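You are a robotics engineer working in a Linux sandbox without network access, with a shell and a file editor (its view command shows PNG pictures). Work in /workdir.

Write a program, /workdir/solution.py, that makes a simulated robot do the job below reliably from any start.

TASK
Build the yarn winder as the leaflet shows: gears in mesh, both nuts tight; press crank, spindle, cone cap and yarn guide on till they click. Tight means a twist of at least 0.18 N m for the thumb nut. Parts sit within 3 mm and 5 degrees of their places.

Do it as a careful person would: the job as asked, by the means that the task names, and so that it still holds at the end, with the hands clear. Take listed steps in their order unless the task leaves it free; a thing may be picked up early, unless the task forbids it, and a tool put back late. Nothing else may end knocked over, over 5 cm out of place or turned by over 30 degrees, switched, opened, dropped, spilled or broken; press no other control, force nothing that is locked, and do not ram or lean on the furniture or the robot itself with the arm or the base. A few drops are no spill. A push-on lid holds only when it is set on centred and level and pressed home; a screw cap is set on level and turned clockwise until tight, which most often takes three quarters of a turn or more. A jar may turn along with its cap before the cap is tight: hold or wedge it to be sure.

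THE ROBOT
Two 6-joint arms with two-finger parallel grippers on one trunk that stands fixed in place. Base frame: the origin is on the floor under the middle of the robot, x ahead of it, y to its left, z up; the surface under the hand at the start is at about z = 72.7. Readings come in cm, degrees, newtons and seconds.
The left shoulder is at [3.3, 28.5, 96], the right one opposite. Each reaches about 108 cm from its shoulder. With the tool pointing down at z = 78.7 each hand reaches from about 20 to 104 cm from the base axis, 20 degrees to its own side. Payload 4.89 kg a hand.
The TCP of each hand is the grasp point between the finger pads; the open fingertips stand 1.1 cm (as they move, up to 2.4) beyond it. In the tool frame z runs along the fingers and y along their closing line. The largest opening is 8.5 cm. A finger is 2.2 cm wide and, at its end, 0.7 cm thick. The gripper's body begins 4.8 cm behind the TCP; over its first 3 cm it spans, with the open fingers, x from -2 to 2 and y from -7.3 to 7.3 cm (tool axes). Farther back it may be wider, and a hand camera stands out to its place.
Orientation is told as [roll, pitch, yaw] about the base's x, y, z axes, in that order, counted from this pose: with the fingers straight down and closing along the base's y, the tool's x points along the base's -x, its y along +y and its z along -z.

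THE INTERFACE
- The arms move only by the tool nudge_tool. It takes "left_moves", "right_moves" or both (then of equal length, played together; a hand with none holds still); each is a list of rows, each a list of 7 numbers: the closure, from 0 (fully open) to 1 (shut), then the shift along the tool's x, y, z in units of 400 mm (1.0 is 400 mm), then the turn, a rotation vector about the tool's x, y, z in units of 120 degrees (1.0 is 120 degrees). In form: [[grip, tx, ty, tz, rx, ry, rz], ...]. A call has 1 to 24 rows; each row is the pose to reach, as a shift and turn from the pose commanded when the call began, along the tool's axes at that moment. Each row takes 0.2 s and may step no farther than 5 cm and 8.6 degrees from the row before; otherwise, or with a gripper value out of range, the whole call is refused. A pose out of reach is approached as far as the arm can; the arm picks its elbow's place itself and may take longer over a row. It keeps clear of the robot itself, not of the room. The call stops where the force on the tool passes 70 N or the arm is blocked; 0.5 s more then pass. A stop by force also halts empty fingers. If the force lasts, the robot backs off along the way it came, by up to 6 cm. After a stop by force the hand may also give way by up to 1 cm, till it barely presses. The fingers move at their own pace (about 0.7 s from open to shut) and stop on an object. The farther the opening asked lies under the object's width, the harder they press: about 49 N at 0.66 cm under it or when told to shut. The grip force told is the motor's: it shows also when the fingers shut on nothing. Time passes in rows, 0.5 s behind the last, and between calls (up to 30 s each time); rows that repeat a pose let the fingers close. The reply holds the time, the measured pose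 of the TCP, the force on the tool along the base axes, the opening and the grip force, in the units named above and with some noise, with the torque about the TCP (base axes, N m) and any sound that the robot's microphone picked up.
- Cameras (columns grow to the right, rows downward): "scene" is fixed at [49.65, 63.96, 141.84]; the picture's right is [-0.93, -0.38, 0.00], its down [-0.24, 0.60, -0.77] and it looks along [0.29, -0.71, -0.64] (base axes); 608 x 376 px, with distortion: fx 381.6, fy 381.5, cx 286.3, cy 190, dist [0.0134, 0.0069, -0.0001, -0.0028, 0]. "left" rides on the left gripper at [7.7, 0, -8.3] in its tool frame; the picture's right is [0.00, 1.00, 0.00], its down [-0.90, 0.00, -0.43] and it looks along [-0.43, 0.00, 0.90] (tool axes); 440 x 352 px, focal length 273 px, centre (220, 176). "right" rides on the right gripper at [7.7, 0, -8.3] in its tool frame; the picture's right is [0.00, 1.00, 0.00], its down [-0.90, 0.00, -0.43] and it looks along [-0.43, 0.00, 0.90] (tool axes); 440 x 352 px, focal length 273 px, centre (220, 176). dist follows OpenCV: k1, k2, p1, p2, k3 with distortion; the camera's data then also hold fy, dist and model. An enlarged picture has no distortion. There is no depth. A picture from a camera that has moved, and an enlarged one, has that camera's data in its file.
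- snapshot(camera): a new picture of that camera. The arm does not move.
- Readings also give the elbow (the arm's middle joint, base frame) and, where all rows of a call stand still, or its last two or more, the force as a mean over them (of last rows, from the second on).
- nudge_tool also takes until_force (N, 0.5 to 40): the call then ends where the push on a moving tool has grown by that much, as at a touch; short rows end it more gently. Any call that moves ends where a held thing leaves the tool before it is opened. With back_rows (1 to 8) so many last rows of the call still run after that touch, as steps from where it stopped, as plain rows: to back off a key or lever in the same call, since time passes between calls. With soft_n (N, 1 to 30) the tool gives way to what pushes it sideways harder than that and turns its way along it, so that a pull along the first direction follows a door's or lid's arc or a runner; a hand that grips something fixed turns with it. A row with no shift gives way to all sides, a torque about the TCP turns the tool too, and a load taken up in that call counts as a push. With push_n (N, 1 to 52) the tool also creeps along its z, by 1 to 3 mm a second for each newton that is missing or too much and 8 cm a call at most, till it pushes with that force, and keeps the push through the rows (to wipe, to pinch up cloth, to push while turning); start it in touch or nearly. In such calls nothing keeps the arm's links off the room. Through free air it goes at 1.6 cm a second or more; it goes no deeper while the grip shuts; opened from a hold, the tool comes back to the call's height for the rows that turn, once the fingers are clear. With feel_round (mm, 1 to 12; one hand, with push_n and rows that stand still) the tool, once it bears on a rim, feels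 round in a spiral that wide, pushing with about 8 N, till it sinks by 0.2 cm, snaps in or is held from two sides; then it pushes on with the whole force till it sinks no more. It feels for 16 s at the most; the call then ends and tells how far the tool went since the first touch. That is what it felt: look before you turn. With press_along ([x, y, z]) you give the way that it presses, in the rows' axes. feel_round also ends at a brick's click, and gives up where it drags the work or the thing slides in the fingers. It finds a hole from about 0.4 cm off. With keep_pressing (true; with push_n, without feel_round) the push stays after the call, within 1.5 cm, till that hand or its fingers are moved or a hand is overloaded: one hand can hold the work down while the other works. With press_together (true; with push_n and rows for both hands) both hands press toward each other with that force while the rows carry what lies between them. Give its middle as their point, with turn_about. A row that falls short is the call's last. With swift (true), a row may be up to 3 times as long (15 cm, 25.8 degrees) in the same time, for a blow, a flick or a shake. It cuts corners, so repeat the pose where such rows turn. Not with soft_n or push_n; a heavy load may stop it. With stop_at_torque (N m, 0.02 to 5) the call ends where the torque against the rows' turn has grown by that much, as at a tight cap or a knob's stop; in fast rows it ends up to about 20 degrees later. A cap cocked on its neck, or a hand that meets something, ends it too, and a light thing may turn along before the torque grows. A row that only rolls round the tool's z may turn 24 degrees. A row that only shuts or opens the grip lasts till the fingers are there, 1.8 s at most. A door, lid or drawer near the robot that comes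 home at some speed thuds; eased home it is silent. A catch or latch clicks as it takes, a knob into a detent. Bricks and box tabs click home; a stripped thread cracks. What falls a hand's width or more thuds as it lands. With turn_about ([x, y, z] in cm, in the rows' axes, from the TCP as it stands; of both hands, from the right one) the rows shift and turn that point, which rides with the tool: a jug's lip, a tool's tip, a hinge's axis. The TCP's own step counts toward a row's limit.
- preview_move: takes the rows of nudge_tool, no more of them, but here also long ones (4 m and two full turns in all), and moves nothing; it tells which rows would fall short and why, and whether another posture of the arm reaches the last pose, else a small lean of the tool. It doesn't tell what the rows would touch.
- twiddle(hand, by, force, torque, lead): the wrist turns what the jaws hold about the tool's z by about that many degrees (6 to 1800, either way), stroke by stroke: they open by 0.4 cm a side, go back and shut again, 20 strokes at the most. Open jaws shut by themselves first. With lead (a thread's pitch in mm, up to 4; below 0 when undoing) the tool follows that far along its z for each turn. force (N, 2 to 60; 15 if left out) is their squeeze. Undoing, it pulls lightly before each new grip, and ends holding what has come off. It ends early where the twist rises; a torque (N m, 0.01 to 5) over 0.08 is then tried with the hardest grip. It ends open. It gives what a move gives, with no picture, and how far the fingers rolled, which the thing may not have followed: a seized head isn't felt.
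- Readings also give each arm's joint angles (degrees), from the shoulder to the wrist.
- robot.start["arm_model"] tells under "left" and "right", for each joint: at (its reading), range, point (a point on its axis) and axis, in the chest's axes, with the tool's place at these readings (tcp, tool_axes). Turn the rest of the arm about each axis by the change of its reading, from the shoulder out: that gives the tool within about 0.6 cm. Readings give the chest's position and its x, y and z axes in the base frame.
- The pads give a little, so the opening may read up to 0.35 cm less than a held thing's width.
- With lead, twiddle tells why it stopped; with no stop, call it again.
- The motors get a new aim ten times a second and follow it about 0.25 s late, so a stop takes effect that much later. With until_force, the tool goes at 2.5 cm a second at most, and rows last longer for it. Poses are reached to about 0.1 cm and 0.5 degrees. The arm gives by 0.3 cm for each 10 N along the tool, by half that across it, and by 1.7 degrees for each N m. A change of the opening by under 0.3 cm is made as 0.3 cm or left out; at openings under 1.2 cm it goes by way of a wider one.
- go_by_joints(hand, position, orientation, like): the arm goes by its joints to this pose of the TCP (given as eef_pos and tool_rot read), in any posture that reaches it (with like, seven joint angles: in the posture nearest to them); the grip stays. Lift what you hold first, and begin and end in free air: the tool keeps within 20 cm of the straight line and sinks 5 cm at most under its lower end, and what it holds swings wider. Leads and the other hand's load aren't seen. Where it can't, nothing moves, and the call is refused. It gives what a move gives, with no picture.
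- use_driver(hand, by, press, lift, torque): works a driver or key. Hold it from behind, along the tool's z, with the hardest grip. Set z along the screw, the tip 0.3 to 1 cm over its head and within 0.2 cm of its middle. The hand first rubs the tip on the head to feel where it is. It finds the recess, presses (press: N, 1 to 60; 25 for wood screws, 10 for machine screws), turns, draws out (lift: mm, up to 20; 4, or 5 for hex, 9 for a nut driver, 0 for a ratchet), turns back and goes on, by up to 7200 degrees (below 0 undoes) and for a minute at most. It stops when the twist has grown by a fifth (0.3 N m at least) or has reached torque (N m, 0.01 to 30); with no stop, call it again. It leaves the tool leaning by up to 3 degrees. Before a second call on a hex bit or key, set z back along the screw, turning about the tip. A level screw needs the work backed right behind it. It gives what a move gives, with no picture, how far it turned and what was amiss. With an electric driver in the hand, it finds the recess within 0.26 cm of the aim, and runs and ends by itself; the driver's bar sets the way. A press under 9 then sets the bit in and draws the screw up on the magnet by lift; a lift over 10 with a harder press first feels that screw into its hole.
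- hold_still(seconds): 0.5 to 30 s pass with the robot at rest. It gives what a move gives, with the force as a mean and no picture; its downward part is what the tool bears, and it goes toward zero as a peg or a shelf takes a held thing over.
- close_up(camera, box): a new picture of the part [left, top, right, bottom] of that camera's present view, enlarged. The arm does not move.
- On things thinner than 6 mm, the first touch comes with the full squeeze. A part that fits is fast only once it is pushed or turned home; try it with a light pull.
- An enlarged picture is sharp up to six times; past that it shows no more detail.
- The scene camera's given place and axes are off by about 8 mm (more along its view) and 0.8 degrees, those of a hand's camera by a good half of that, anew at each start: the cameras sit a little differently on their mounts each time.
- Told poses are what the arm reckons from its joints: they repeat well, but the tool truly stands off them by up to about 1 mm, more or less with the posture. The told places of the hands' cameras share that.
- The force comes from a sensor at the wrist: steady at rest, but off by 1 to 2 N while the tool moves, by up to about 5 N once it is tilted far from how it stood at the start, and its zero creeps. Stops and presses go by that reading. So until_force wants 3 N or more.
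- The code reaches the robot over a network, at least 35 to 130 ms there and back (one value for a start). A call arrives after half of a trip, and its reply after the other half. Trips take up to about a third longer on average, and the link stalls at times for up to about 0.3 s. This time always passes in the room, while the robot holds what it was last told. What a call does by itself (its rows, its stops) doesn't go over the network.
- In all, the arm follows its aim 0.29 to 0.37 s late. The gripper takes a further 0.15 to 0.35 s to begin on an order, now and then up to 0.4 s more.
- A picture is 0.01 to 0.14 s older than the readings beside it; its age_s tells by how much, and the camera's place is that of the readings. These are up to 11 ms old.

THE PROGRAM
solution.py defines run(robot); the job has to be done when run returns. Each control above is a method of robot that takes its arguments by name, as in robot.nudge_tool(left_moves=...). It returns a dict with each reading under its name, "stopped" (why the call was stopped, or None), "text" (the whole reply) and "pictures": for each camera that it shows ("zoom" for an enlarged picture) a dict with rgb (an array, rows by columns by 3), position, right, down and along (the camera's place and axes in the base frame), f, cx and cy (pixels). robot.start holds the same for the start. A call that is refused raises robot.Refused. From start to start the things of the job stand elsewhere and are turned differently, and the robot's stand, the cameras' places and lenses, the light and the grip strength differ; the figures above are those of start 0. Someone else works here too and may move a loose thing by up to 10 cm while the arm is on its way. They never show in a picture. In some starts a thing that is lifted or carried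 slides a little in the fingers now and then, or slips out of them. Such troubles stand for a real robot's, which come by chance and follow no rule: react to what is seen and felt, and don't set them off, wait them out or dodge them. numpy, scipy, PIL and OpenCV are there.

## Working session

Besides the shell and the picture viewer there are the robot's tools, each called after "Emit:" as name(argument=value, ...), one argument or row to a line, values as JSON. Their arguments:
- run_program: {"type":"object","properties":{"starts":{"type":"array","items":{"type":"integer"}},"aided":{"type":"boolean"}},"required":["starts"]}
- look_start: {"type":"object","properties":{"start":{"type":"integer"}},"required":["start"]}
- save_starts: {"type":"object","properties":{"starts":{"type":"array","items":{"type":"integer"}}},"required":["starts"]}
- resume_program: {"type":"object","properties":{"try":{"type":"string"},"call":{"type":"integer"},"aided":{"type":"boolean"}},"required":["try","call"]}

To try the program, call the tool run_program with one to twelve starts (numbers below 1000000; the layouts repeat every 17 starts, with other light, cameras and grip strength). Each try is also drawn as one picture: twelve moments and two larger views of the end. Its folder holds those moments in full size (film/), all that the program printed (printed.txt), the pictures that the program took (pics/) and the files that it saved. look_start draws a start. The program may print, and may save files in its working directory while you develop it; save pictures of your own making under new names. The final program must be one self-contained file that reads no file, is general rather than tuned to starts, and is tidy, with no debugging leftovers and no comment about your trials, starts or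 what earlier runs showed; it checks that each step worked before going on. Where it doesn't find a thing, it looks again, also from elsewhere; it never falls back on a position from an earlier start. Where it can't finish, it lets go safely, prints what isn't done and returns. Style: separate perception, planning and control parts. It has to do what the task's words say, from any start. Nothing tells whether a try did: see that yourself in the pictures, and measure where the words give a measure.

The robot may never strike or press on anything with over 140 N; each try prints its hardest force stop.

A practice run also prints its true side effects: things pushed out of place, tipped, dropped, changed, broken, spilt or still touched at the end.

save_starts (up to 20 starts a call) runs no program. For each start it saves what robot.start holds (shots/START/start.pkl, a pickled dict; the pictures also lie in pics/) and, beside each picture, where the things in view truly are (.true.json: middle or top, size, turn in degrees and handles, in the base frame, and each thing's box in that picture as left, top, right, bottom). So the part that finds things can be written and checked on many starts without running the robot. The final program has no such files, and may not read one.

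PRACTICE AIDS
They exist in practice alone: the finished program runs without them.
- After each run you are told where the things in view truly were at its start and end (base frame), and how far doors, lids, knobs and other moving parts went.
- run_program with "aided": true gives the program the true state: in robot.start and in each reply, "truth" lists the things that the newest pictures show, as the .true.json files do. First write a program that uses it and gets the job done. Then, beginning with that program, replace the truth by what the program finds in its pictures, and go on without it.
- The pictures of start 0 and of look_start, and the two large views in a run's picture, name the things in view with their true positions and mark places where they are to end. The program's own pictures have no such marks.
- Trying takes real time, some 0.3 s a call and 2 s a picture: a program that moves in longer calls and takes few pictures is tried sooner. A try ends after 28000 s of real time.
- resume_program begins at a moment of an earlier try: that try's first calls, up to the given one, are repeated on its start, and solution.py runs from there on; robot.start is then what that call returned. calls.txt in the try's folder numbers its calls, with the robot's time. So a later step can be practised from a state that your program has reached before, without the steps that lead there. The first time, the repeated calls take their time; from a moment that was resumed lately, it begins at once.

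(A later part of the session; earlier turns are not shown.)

Emit:
run_program(
  starts=[1,2,3,4,6,8,9,11,13,14,15,16],
  aided=true,
)

```text
start 1: the program ran to its end; ended at 544 s after 393 calls; force stops 0; side effects: none; picture: runs/017_start1/film.png
truly, at the start (base frame, cm): large gear middle [68.3, 41.0, 77.2], turned 7.0 degrees; idler gear middle [62.0, 9.4, 75.4], turned 50.0 degrees; small gear middle [60.2, 22.0, 77.2], turned -134.0 degrees; spacer sleeve middle [92.5, 44.8, 74.5], turned 99.0 degrees; spacer sleeve middle [66.0, 51.9, 74.7], turned 167.0 degrees; bridge plate middle [89.0, 12.3, 76.1], turned -84.0 degrees; yarn cone middle [82.5, -24.6, 77.9], turned 105.0 degrees; thumb nut middle [69.2, -12.1, 75.2], turned -11.0 degrees; thumb nut middle [59.8, -1.8, 75.2], turned -89.0 degrees; crank middle [79.8, 42.8, 75.9], turned -102.0 degrees; cone spindle middle [77.0, -7.8, 77.3], turned 111.0 degrees; cone cap middle [66.4, -20.4, 75.3], turned 84.0 degrees; yarn guide middle [92.0, -20.5, 81.7], turned -84.0 degrees; pate can middle [59.0, 55.9, 75.3], turned -84.0 degrees; toy fish middle [69.1, 57.0, 74.9], turned 1.0 degrees; winder base middle [77.6, 11.1, 77.8], turned -84.0 degrees
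truly, at the end (base frame, cm): large gear middle [77.0, 17.1, 79.5], turned -20.0 degrees; idler gear middle [77.6, 11.4, 77.7], turned -74.0 degrees; small gear middle [77.9, 7.5, 79.5], turned -145.0 degrees; spacer sleeve middle [92.5, 44.8, 74.5], turned 99.0 degrees; spacer sleeve middle [66.0, 51.9, 74.7], turned 167.0 degrees; bridge plate middle [89.0, 12.3, 76.1], turned -84.0 degrees; yarn cone middle [82.5, -24.6, 77.9], turned 105.0 degrees; thumb nut middle [69.2, -12.1, 75.2], turned -11.0 degrees; thumb nut middle [59.8, -1.8, 75.2], turned -89.0 degrees; crank middle [79.8, 42.8, 75.9], turned -102.0 degrees; cone spindle middle [75.7, -8.0, 77.1], turned -170.0 degrees; cone cap middle [66.4, -20.4, 75.3], turned 84.0 degrees; yarn guide middle [92.0, -20.5, 81.7], turned -84.0 degrees; pate can middle [59.0, 55.9, 75.3], turned -84.0 degrees; catnip tin middle [58.0, 64.9, 75.6], turned -84.0 degrees; toy fish middle [69.1, 57.0, 74.9], turned 1.0 degrees
392 Giving up, as the spacer sleeve would not go on.
393 END real 963 pics 167

start 2: the program ran to its end; ended at 1212 s after 718 calls; force stops 0; side effects: none; picture: runs/017_start2/film.png
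truly, at the start (base frame, cm): large gear middle [67.5, -26.8, 77.2], turned 85.0 degrees; idler gear middle [85.3, -1.5, 75.4], turned 79.0 degrees; small gear middle [92.8, -11.3, 77.2], turned -148.0 degrees; spacer sleeve middle [64.9, -15.7, 75.5], turned 31.0 degrees; spacer sleeve middle [70.5, -2.8, 75.5], turned 177.0 degrees; bridge plate middle [92.6, -32.8, 76.2], turned -104.0 degrees; yarn cone middle [91.5, -69.9, 77.1], turned -47.0 degrees; thumb nut middle [69.0, -38.0, 75.3], turned -124.0 degrees; thumb nut middle [81.7, -55.6, 75.3], turned 89.0 degrees; crank middle [95.2, -3.9, 75.9], turned -25.0 degrees; cone spindle middle [74.1, -53.1, 76.5], turned -91.0 degrees; cone cap middle [58.6, -60.9, 75.4], turned 57.0 degrees; yarn guide middle [84.1, -64.7, 81.7], turned -104.0 degrees
truly, at the end (base frame, cm): large gear middle [82.8, -24.2, 79.5], turned 94.0 degrees; idler gear middle [81.5, -29.8, 77.7], turned 119.0 degrees; small gear middle [80.5, -33.5, 79.5], turned -154.0 degrees; spacer sleeve middle [84.2, -18.8, 77.8], turned 99.0 degrees; spacer sleeve middle [79.6, -37.6, 77.8], turned -135.0 degrees; bridge plate middle [81.8, -28.3, 79.1], turned -104.0 degrees; yarn cone middle [80.5, -33.6, 87.0], turned 173.0 degrees; thumb nut middle [84.2, -18.9, 80.2], turned -95.0 degrees; thumb nut middle [79.5, -37.6, 80.2], turned 67.0 degrees; crank middle [83.3, -22.3, 83.5], turned -103.0 degrees; cone spindle middle [80.5, -33.5, 86.5], turned -153.0 degrees; cone cap middle [80.5, -33.5, 91.3], turned 85.0 degrees; yarn guide middle [78.6, -41.5, 82.5], turned -103.0 degrees
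718 END real 2410 pics 200

start 3: the program ran to its end; ended at 1479 s after 1001 calls; force stops 0; side effects: none; picture: runs/017_start3/film.png
truly, at the start (base frame, cm): large gear middle [57.5, 42.5, 77.4], turned 179.0 degrees; idler gear middle [76.8, 63.1, 75.6], turned -163.0 degrees; small gear middle [88.9, 45.5, 77.4], turned -132.0 degrees; spacer sleeve middle [67.2, 52.8, 75.7], turned 47.0 degrees; spacer sleeve middle [78.0, 48.1, 75.7], turned -29.0 degrees; bridge plate middle [90.1, 25.3, 76.4], turned -80.0 degrees; yarn cone middle [70.3, -12.0, 78.2], turned 130.0 degrees; thumb nut middle [69.5, 14.3, 75.5], turned 31.0 degrees; thumb nut middle [61.1, 12.4, 75.5], turned -108.0 degrees; crank middle [69.1, 61.2, 75.7], turned -63.0 degrees; cone spindle middle [78.2, 0.8, 76.6], turned 118.0 degrees; cone cap middle [82.6, -20.7, 74.7], turned 53.0 degrees; yarn guide middle [95.7, -7.2, 81.9], turned -80.0 degrees; pate can middle [56.7, 66.4, 75.6], turned -80.0 degrees; toy fish middle [66.7, 68.3, 75.2], turned 5.0 degrees; catnip tin middle [55.1, 75.3, 75.9], turned -80.0 degrees
truly, at the end (base frame, cm): large gear middle [77.6, 29.1, 79.7], turned 165.0 degrees; idler gear middle [78.7, 23.4, 77.9], turned -151.0 degrees; small gear middle [79.4, 19.6, 79.7], turned -138.0 degrees; bridge plate middle [78.4, 25.0, 79.2], turned -79.0 degrees; yarn cone middle [79.4, 19.6, 87.2], turned 160.0 degrees; thumb nut middle [76.7, 34.5, 80.3], turned 32.0 degrees; crank middle [77.3, 31.0, 83.7], turned -80.0 degrees; cone spindle middle [79.4, 19.6, 86.7], turned -94.0 degrees; cone cap middle [82.6, -20.7, 74.7], turned 53.0 degrees; yarn guide middle [95.7, -7.2, 81.9], turned -80.0 degrees; pate can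 middle [56.7, 66.4, 75.6], turned -80.0 degrees; catnip tin middle [55.1, 75.3, 75.9], turned -80.0 degrees; toy fish middle [66.7, 68.3, 75.2], turned 5.0 degrees; treat box middle [65.2, 77.1, 75.7], turned -77.0 degrees
1000 Giving up, as the cone cap is nowhere in sight.
1001 END real 2717 pics 407

start 4: the program ran to its end; ended at 1134 s after 647 calls; force stops 0; side effects: none; picture: runs/017_start4/film.png
truly, at the start (base frame, cm): large gear middle [76.1, 17.6, 76.1], turned 10.0 degrees; idler gear middle [97.2, 29.0, 74.3], turned -4.0 degrees; small gear middle [84.0, 36.2, 75.4], turned -14.0 degrees; spacer sleeve middle [94.8, 6.1, 74.4], turned -118.0 degrees; spacer sleeve middle [69.3, 8.7, 74.4], turned 121.0 degrees; bridge plate middle [92.6, -8.4, 75.1], turned -97.0 degrees; yarn cone middle [73.0, -48.3, 76.5], turned -26.0 degrees; thumb nut middle [70.1, -25.8, 74.2], turned -160.0 degrees; thumb nut middle [63.5, -2.5, 74.2], turned 129.0 degrees; crank middle [66.6, 23.7, 74.8], turned -128.0 degrees; cone spindle middle [77.6, -27.8, 78.6], turned -97.0 degrees; cone cap middle [59.1, -44.1, 74.3], turned -63.0 degrees; yarn guide middle [88.1, -41.1, 80.6], turned -97.0 degrees; pate can middle [73.0, 40.8, 74.3], turned -97.0 degrees; winder base middle [81.2, -7.0, 76.8], turned -97.0 degrees; green project board middle [79.7, -6.9, 73.8], turned -97.0 degrees
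truly, at the end (base frame, cm): large gear middle [81.9, -1.1, 78.4], turned -7.0 degrees; idler gear middle [81.2, -6.8, 76.6], turned -27.0 degrees; small gear middle [80.7, -10.7, 78.4], turned -127.0 degrees; spacer sleeve middle [82.6, 4.3, 76.7], turned -169.0 degrees; spacer sleeve middle [80.3, -14.8, 76.7], turned 177.0 degrees; bridge plate middle [81.4, -5.3, 78.0], turned -97.0 degrees; yarn cone middle [80.7, -10.6, 85.9], turned 24.0 degrees; thumb nut middle [82.6, 4.4, 79.1], turned 100.0 degrees; crank middle [82.1, 0.8, 82.4], turned -97.0 degrees; cone spindle middle [80.7, -10.7, 85.4], turned -91.0 degrees; cone cap middle [80.7, -10.7, 90.2], turned -33.0 degrees; yarn guide middle [79.8, -18.8, 81.3], turned -97.0 degrees; catnip tin middle [74.1, 49.7, 74.6], turned -97.0 degrees; pate can middle [73.0, 40.8, 74.3], turned -97.0 degrees
647 END real 2396 pics 169

start 6: the program ran to its end; ended at 1228 s after 709 calls; force stops 0; side effects: none; picture: runs/017_start6/film.png
truly, at the start (base frame, cm): large gear middle [76.0, 14.6, 76.4], turned 155.0 degrees; idler gear middle [90.9, 19.8, 74.6], turned -176.0 degrees; small gear middle [92.5, 9.8, 76.4], turned -166.0 degrees; spacer sleeve middle [73.0, 34.7, 73.8], turned 170.0 degrees; spacer sleeve middle [67.3, 4.9, 74.6], turned 134.0 degrees; bridge plate middle [90.0, -10.1, 75.3], turned -100.0 degrees; yarn cone middle [66.5, -48.8, 76.7], turned -8.0 degrees; thumb nut middle [64.9, -19.4, 74.4], turned -80.0 degrees; thumb nut middle [85.0, -33.3, 74.4], turned 169.0 degrees; crank middle [102.8, 19.9, 74.6], turned 145.0 degrees; cone spindle middle [63.8, -12.6, 75.6], turned -156.0 degrees; cone cap middle [66.8, -39.4, 74.5], turned 87.0 degrees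; yarn guide middle [83.7, -42.5, 80.9], turned -100.0 degrees; pate can middle [73.2, 40.1, 74.5], turned -100.0 degrees; winder base middle [78.7, -8.1, 77.0], turned -100.0 degrees; green project board middle [77.2, -7.8, 74.1], turned -100.0 degrees
truly, at the end (base frame, cm): large gear middle [79.7, -2.1, 78.7], turned 144.0 degrees; idler gear middle [78.7, -7.9, 76.9], turned 129.0 degrees; small gear middle [78.0, -11.6, 78.7], turned 170.0 degrees; spacer sleeve middle [80.7, 3.2, 76.9], turned -177.0 degrees; bridge plate middle [79.0, -6.2, 78.2], turned -100.0 degrees; yarn cone middle [78.0, -11.6, 86.1], turned 31.0 degrees; thumb nut middle [80.7, 3.2, 79.3], turned -77.0 degrees; thumb nut middle [77.3, -15.8, 79.3], turned 172.0 degrees; crank middle [80.1, -0.2, 82.6], turned -100.0 degrees; cone spindle middle [78.0, -11.6, 85.6], turned 126.0 degrees; cone cap middle [78.0, -11.6, 90.4], turned 104.0 degrees; yarn guide middle [76.6, -19.7, 81.6], turned -100.0 degrees; catnip tin middle [74.8, 49.0, 74.8], turned -100.0 degrees; pate can middle [73.2, 40.1, 74.5], turned -100.0 degrees
709 END real 2461 pics 194

start 8: the program ran to its end; ended at 1198 s after 675 calls; force stops 0; side effects: none; picture: runs/017_start8/film.png
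truly, at the start (base frame, cm): large gear middle [65.3, 26.7, 75.8], turned 61.0 degrees; idler gear middle [59.1, 13.3, 74.0], turned 32.0 degrees; small gear middle [83.6, 22.3, 75.8], turned 158.0 degrees; spacer sleeve middle [56.9, 3.0, 74.0], turned 83.0 degrees; spacer sleeve middle [74.4, 15.9, 74.0], turned -163.0 degrees; bridge plate middle [87.1, -9.1, 74.7], turned -93.0 degrees; yarn cone middle [58.2, -46.7, 76.5], turned -136.0 degrees; thumb nut middle [65.4, -22.4, 73.8], turned 76.0 degrees; thumb nut middle [90.5, -37.1, 73.8], turned -55.0 degrees; crank middle [91.9, 19.1, 74.4], turned 89.0 degrees; cone spindle middle [74.1, -27.1, 75.0], turned 164.0 degrees; cone cap middle [55.7, -41.0, 73.9], turned 86.0 degrees; yarn guide middle [85.0, -42.0, 80.3], turned -93.0 degrees; winder base middle [75.6, -8.5, 76.4], turned -93.0 degrees; green project board middle [74.1, -8.4, 73.5], turned -93.0 degrees; pate can middle [64.0, 38.6, 73.9], turned -93.0 degrees
truly, at the end (base frame, cm): large gear middle [75.9, -2.5, 78.1], turned 36.0 degrees; idler gear middle [75.6, -8.3, 76.3], turned 77.0 degrees; small gear middle [75.4, -12.1, 78.1], turned 118.0 degrees; spacer sleeve middle [75.2, -16.3, 76.3], turned 129.0 degrees; spacer sleeve middle [76.2, 3.0, 76.3], turned 128.0 degrees; bridge plate middle [75.7, -6.6, 77.6], turned -93.0 degrees; yarn cone middle [75.4, -12.1, 85.5], turned -105.0 degrees; thumb nut middle [76.2, 3.0, 78.7], turned 106.0 degrees; thumb nut middle [75.2, -16.3, 78.7], turned -2.0 degrees; crank middle [76.0, -0.5, 82.0], turned -92.0 degrees; cone spindle middle [75.4, -12.1, 85.0], turned 91.0 degrees; cone cap middle [75.4, -12.1, 89.8], turned 121.0 degrees; yarn guide middle [75.0, -20.3, 81.0],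 turned -93.0 degrees; catnip tin middle [64.4, 47.6, 74.2], turned -93.0 degrees; pate can middle [64.0, 38.6, 73.9], turned -93.0 degrees; treat box middle [74.7, 47.1, 74.0], turned -90.0 degrees
675 END real 2513 pics 172

start 9: the program ran to its end; ended at 1229 s after 708 calls; force stops 0; side effects: none; picture: runs/017_start9/film.png
truly, at the start (base frame, cm): large gear middle [81.1, 16.7, 76.7], turned -27.0 degrees; idler gear middle [78.1, 30.1, 74.9], turned 156.0 degrees; small gear middle [68.5, 3.8, 76.7], turned 1.0 degrees; spacer sleeve middle [71.4, 9.3, 74.9], turned 56.0 degrees; spacer sleeve middle [86.2, 32.3, 74.9], turned 72.0 degrees; bridge plate middle [97.8, -5.2, 75.6], turned -94.0 degrees; yarn cone middle [71.1, -42.2, 77.4], turned -170.0 degrees; thumb nut middle [71.6, -21.4, 74.7], turned 64.0 degrees; thumb nut middle [75.7, -7.7, 74.7], turned -109.0 degrees; crank middle [99.3, 17.6, 75.3], turned -180.0 degrees; cone spindle middle [83.0, -22.8, 75.9], turned -8.0 degrees; cone cap middle [68.6, -34.1, 74.8], turned 35.0 degrees; yarn guide middle [94.8, -38.1, 81.2], turned -94.0 degrees
truly, at the end (base frame, cm): large gear middle [86.8, 1.7, 79.0], turned -69.0 degrees; idler gear middle [86.4, -4.1, 77.2], turned 116.0 degrees; small gear middle [86.1, -7.9, 79.0], turned -5.0 degrees; spacer sleeve middle [87.3, 7.2, 77.2], turned -16.0 degrees; spacer sleeve middle [85.8, -12.1, 77.2], turned 95.0 degrees; bridge plate middle [86.5, -2.5, 78.5], turned -94.0 degrees; yarn cone middle [86.1, -7.9, 86.4], turned -142.0 degrees; thumb nut middle [85.8, -12.1, 79.6], turned 83.0 degrees; thumb nut middle [87.3, 7.1, 79.6], turned -111.0 degrees; crank middle [87.0, 3.6, 82.9], turned -95.0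 degrees; cone spindle middle [86.1, -7.9, 85.9], turned 100.0 degrees; cone cap middle [86.1, -7.9, 90.7], turned 53.0 degrees; yarn guide middle [85.5, -16.1, 81.9], turned -93.0 degrees; catnip tin middle [76.8, 52.1, 75.1], turned -94.0 degrees
708 END real 2485 pics 169

start 11: the program ran to its end; ended at 1946 s after 998 calls; force stops 0; side effects: none; picture: runs/017_start11/film.png
truly, at the start (base frame, cm): large gear middle [54.4, 36.5, 75.7], turned -179.0 degrees; idler gear middle [52.5, 4.4, 73.9], turned -167.0 degrees; small gear middle [74.4, 25.1, 75.7], turned 102.0 degrees; spacer sleeve middle [53.4, 20.4, 73.9], turned 136.0 degrees; spacer sleeve middle [59.6, 23.0, 73.9], turned -39.0 degrees; bridge plate middle [81.0, -0.6, 74.6], turned -88.0 degrees; yarn cone middle [79.3, -39.2, 76.4], turned -178.0 degrees; thumb nut middle [56.4, -8.2, 73.7], turned -63.0 degrees; thumb nut middle [52.1, -27.1, 73.7], turned 30.0 degrees; crank middle [82.1, 30.2, 74.3], turned 154.0 degrees; cone spindle middle [62.0, -18.8, 74.9], turned 158.0 degrees; cone cap middle [91.2, -37.1, 72.9], turned -75.0 degrees; yarn guide middle [81.5, -33.6, 80.2], turned -88.0 degrees; address label middle [78.6, 50.4, 79.8], turned -88.0 degrees; toy fish middle [64.4, 45.5, 73.4], turned -3.0 degrees; pate can middle [54.2, 45.2, 73.8], turned -88.0 degrees
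truly, at the end (base frame, cm): large gear middle [69.3, 5.1, 78.0], turned 156.0 degrees; idler gear middle [69.5, -0.7, 76.2], turned 142.0 degrees; bridge plate middle [69.4, 0.9, 77.5], turned -89.0 degrees; yarn cone middle [69.6, -4.5, 85.4], turned -142.0 degrees; thumb nut middle [69.1, 10.6, 78.6], turned -50.0 degrees; thumb nut middle [69.7, -8.7, 78.6], turned 52.0 degrees; crank middle [69.3, 7.1, 81.9], turned -91.0 degrees; cone spindle middle [69.6, -4.6, 84.9], turned -114.0 degrees; cone cap middle [69.6, -4.6, 89.7], turned 157.0 degrees; yarn guide middle [79.5, -36.3, 79.8], turned -129.0 degrees; catnip tin middle [54.0, 54.2, 74.1], turned -88.0 degrees; pate can middle [54.2, 45.2, 73.8], turned -88.0 degrees; treat box middle [64.2, 54.5, 73.9], turned -85.0 degrees; toy fish middle [64.4, 45.5, 73.4], turned -3.0 degrees; small brown carton back bottom flap middle [56.0, 72.7, 73.4], turned to 0.0 degrees (shut 90.0, open 0.0); small brown carton right wall middle [65.0, 70.0, 72.8], turned to 2.0 degrees (shut 90.0, open 0.0)
truly, parts that move: small brown carton back bottom flap turns from 90 (shut) to 0 (open) degrees: 0 at the start, 0 to 0 on the way, 0 at the end; small brown carton right bottom flap turns from 90 (shut) to 0 (open) degrees: -0 at the start, -0 to -0 on the way, -0 at the end; small brown carton right wall turns from 90 (shut) to 0 (open) degrees: 2 at the start, 2 to 2 on the way, 2 at the end
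997 Giving up, as the yarn guide is nowhere in sight.
998 END real 3540 pics 402

start 13: the program ran to its end; ended at 1003 s after 592 calls; force stops 0; side effects: none; picture: runs/017_start13/film.png
truly, at the start (base frame, cm): large gear middle [80.8, 23.9, 77.3], turned -111.0 degrees; idler gear middle [67.6, 32.8, 75.5], turned -64.0 degrees; small gear middle [62.7, 12.7, 77.3], turned -112.0 degrees; spacer sleeve middle [88.6, 19.9, 75.5], turned 84.0 degrees; spacer sleeve middle [92.4, 16.8, 75.5], turned 173.0 degrees; bridge plate middle [89.3, -9.4, 76.2], turned -99.0 degrees; yarn cone middle [65.2, -37.9, 78.0], turned 133.0 degrees; thumb nut middle [66.9, -18.7, 75.3], turned 141.0 degrees; thumb nut middle [77.9, -27.6, 75.3], turned -159.0 degrees; crank middle [65.4, -1.2, 75.9], turned 43.0 degrees; cone spindle middle [69.3, -28.4, 76.5], turned 125.0 degrees; cone cap middle [56.7, -43.3, 75.4], turned 96.0 degrees; yarn guide middle [83.8, -41.9, 81.8], turned -99.0 degrees; pate can middle [71.5, 40.5, 75.4], turned -99.0 degrees; winder base middle [78.0, -7.6, 77.9], turned -99.0 degrees; green project board middle [76.5, -7.4, 75.0], turned -99.0 degrees
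truly, at the end (base frame, cm): large gear middle [78.9, -1.7, 79.6], turned -125.0 degrees; idler gear middle [78.0, -7.4, 77.8], turned -49.0 degrees; small gear middle [77.4, -11.2, 79.6], turned -128.0 degrees; spacer sleeve middle [76.8, -15.3, 77.8], turned -17.0 degrees; spacer sleeve middle [79.8, 3.8, 77.8], turned 124.0 degrees; bridge plate middle [78.3, -5.8, 79.1], turned -99.0 degrees; yarn cone middle [65.2, -37.9, 78.0], turned 133.0 degrees; thumb nut middle [79.7, 3.8, 80.2], turned 166.0 degrees; thumb nut middle [76.8, -15.3, 80.2], turned -139.0 degrees; crank middle [79.3, 0.2, 83.5], turned -101.0 degrees; cone spindle middle [66.1, -5.7, 79.7], turned -127.0 degrees; cone cap middle [56.7, -43.3, 75.4], turned 96.0 degrees; yarn guide middle [83.8, -41.9, 81.8], turned -99.0 degrees
590 Giving up, as the spindle would not go on.
592 END real 2122 pics 175

start 14: the program ran to its end; ended at 1076 s after 623 calls; force stops 0; side effects: none; picture: runs/017_start14/film.png
truly, at the start (base frame, cm): large gear middle [91.5, 31.1, 76.0], turned 125.0 degrees; idler gear middle [67.1, 18.8, 74.2], turned 94.0 degrees; small gear middle [61.7, 3.7, 76.0], turned -8.0 degrees; spacer sleeve middle [67.8, 12.2, 74.2], turned 131.0 degrees; spacer sleeve middle [65.2, 25.0, 74.2], turned -53.0 degrees; bridge plate middle [90.2, -4.2, 74.9], turned -94.0 degrees; yarn cone middle [78.7, -41.5, 76.7], turned -74.0 degrees; thumb nut middle [65.0, -24.8, 74.0], turned -61.0 degrees; thumb nut middle [61.1, -4.8, 74.0], turned -34.0 degrees; crank middle [84.0, 16.0, 74.6], turned 8.0 degrees; cone spindle middle [76.7, -26.0, 75.2], turned 46.0 degrees; cone cap middle [60.5, -43.8, 73.2], turned 79.0 degrees; yarn guide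 middle [87.6, -37.1, 80.5], turned -94.0 degrees; winder base middle [78.7, -3.5, 76.6], turned -94.0 degrees; pate can middle [67.9, 43.8, 74.1], turned -94.0 degrees; green project board middle [77.2, -3.4, 73.7], turned -94.0 degrees
truly, at the end (base frame, cm): large gear middle [79.1, 2.5, 78.3], turned 99.0 degrees; idler gear middle [78.7, -3.3, 76.5], turned 76.0 degrees; spacer sleeve middle [78.3, -11.3, 76.5], turned -24.0 degrees; bridge plate middle [78.9, -1.6, 77.8], turned -94.0 degrees; yarn cone middle [78.4, -7.1, 85.7], turned -44.0 degrees; thumb nut middle [78.2, -11.3, 78.9], turned -38.0 degrees; thumb nut middle [79.5, 8.0, 78.9], turned -27.0 degrees; crank middle [79.2, 4.4, 82.2], turned -95.0 degrees; cone spindle middle [78.5, -7.1, 85.2], turned -90.0 degrees; cone cap middle [78.5, -7.1, 90.1], turned 118.0 degrees; yarn guide middle [78.0, -15.3, 81.2], turned -93.0 degrees; catnip tin middle [68.5, 52.8, 74.4], turned -94.0 degrees; pate can middle [67.9, 43.8, 74.1], turned -94.0 degrees
623 END real 2260 pics 143

start 15: the program ran to its end; ended at 1035 s after 606 calls; force stops 0; side effects: none; picture: runs/017_start15/film.png
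truly, at the start (base frame, cm): large gear middle [53.7, 32.2, 76.5], turned -5.0 degrees; idler gear middle [72.8, 48.1, 74.7], turned -148.0 degrees; small gear middle [56.5, 23.3, 76.5], turned -171.0 degrees; spacer sleeve middle [79.8, 48.0, 74.8], turned 96.0 degrees; spacer sleeve middle [59.3, 13.6, 74.8], turned -2.0 degrees; bridge plate middle [87.3, 15.4, 75.5], turned -76.0 degrees; yarn cone middle [86.8, -17.0, 77.3], turned -156.0 degrees; thumb nut middle [69.7, -8.6, 74.6], turned -76.0 degrees; thumb nut middle [61.0, 8.8, 74.6], turned -179.0 degrees; crank middle [73.8, 35.1, 75.2], turned 112.0 degrees; cone spindle middle [77.4, -7.5, 75.8], turned 49.0 degrees; cone cap middle [70.0, -25.7, 74.7], turned -126.0 degrees; yarn guide middle [95.0, -16.7, 81.1], turned -76.0 degrees; pate can middle [51.3, 54.3, 74.7], turned -76.0 degrees; toy fish middle [61.2, 56.8, 74.3], turned 9.0 degrees; address label middle [73.9, 64.7, 80.7], turned -76.0 degrees
truly, at the end (base frame, cm): large gear middle [74.6, 18.4, 78.8], turned -24.0 degrees; idler gear middle [76.1, 12.8, 77.0], turned 133.0 degrees; spacer sleeve middle [78.0, 5.0, 77.1], turned 23.0 degrees; bridge plate middle [75.7, 14.4, 78.4], turned -76.0 degrees; yarn cone middle [77.0, 9.1, 86.3], turned -142.0 degrees; thumb nut middle [78.0, 5.0, 79.5], turned -90.0 degrees; thumb nut middle [73.3, 23.8, 79.5], turned 155.0 degrees; crank middle [74.3, 20.3, 82.8], turned -78.0 degrees; cone spindle middle [77.0, 9.1, 85.8], turned 131.0 degrees; cone cap middle [77.0, 9.1, 90.6], turned -109.0 degrees; yarn guide middle [79.1, 1.2, 81.8], turned -76.0 degrees; pate can middle [51.3, 54.3, 74.7], turned -76.0 degrees; catnip tin middle [49.1, 63.0, 75.0], turned -76.0 degrees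; toy fish middle [61.2, 56.8, 74.3], turned 9.0 degrees; treat box middle [59.0, 65.5, 74.8], turned -73.0 degrees; address label middle [73.9, 64.7, 80.7], turned -76.0 degrees
606 END real 2246 pics 153

start 16: the program ran to its end; ended at 1174 s after 690 calls; force stops 0; side effects: none; picture: runs/017_start16/film.png
truly, at the start (base frame, cm): large gear middle [70.0, 11.2, 76.3], turned 168.0 degrees; idler gear middle [69.7, 24.3, 74.5], turned -18.0 degrees; small gear middle [69.1, -7.0, 76.3], turned 135.0 degrees; spacer sleeve middle [92.0, 11.8, 74.6], turned -94.0 degrees; spacer sleeve middle [66.2, 0.8, 74.6], turned 78.0 degrees; bridge plate middle [94.2, -8.3, 75.3], turned -89.0 degrees; yarn cone middle [85.0, -38.6, 77.1], turned 9.0 degrees; thumb nut middle [71.1, -15.8, 74.4], turned 48.0 degrees; thumb nut middle [90.2, -30.3, 74.4], turned -39.0 degrees; crank middle [101.3, 19.0, 74.5], turned 22.0 degrees; cone spindle middle [73.3, -23.9, 75.6], turned 13.0 degrees; cone cap middle [82.6, -53.2, 73.6], turned -94.0 degrees; yarn guide middle [94.1, -41.3, 80.9], turned -89.0 degrees; pate can middle [68.3, 37.9, 74.5], turned -89.0 degrees; winder base middle [82.7, -8.5, 77.0], turned -89.0 degrees; green project board middle [81.2, -8.5, 74.0], turned -89.0 degrees
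truly, at the end (base frame, cm): large gear middle [82.6, -2.5, 78.6], turned 152.0 degrees; idler gear middle [82.7, -8.3, 76.8], turned 23.0 degrees; small gear middle [82.8, -12.1, 78.6], turned 121.0 degrees; spacer sleeve middle [82.6, 3.0, 76.9], turned -164.0 degrees; bridge plate middle [82.7, -6.6, 78.2], turned -89.0 degrees; yarn cone middle [82.8, -12.1, 86.1], turned 29.0 degrees; thumb nut middle [82.6, 3.0, 79.3], turned 50.0 degrees; thumb nut middle [82.8, -16.3, 79.3], turned -10.0 degrees; crank middle [82.6, -0.5, 82.6], turned -89.0 degrees; cone spindle middle [82.8, -12.1, 85.6], turned 83.0 degrees; cone cap middle [82.8, -12.1, 90.4], turned -64.0 degrees; yarn guide middle [82.9, -20.3, 81.6], turned -90.0 degrees; catnip tin middle [68.2, 46.9, 74.8], turned -89.0 degrees; pate can middle [68.3, 37.9, 74.5], turned -89.0 degrees; small brown carton back bottom flap middle [70.6, 65.4, 74.1], turned to 0.0 degrees (shut 90.0, open 0.0)
truly, parts that move: small brown carton back bottom flap turns from 90 (shut) to 0 (open) degrees: 0 at the start, 0 to 0 on the way, 0 at the end
690 END real 2381 pics 166
```

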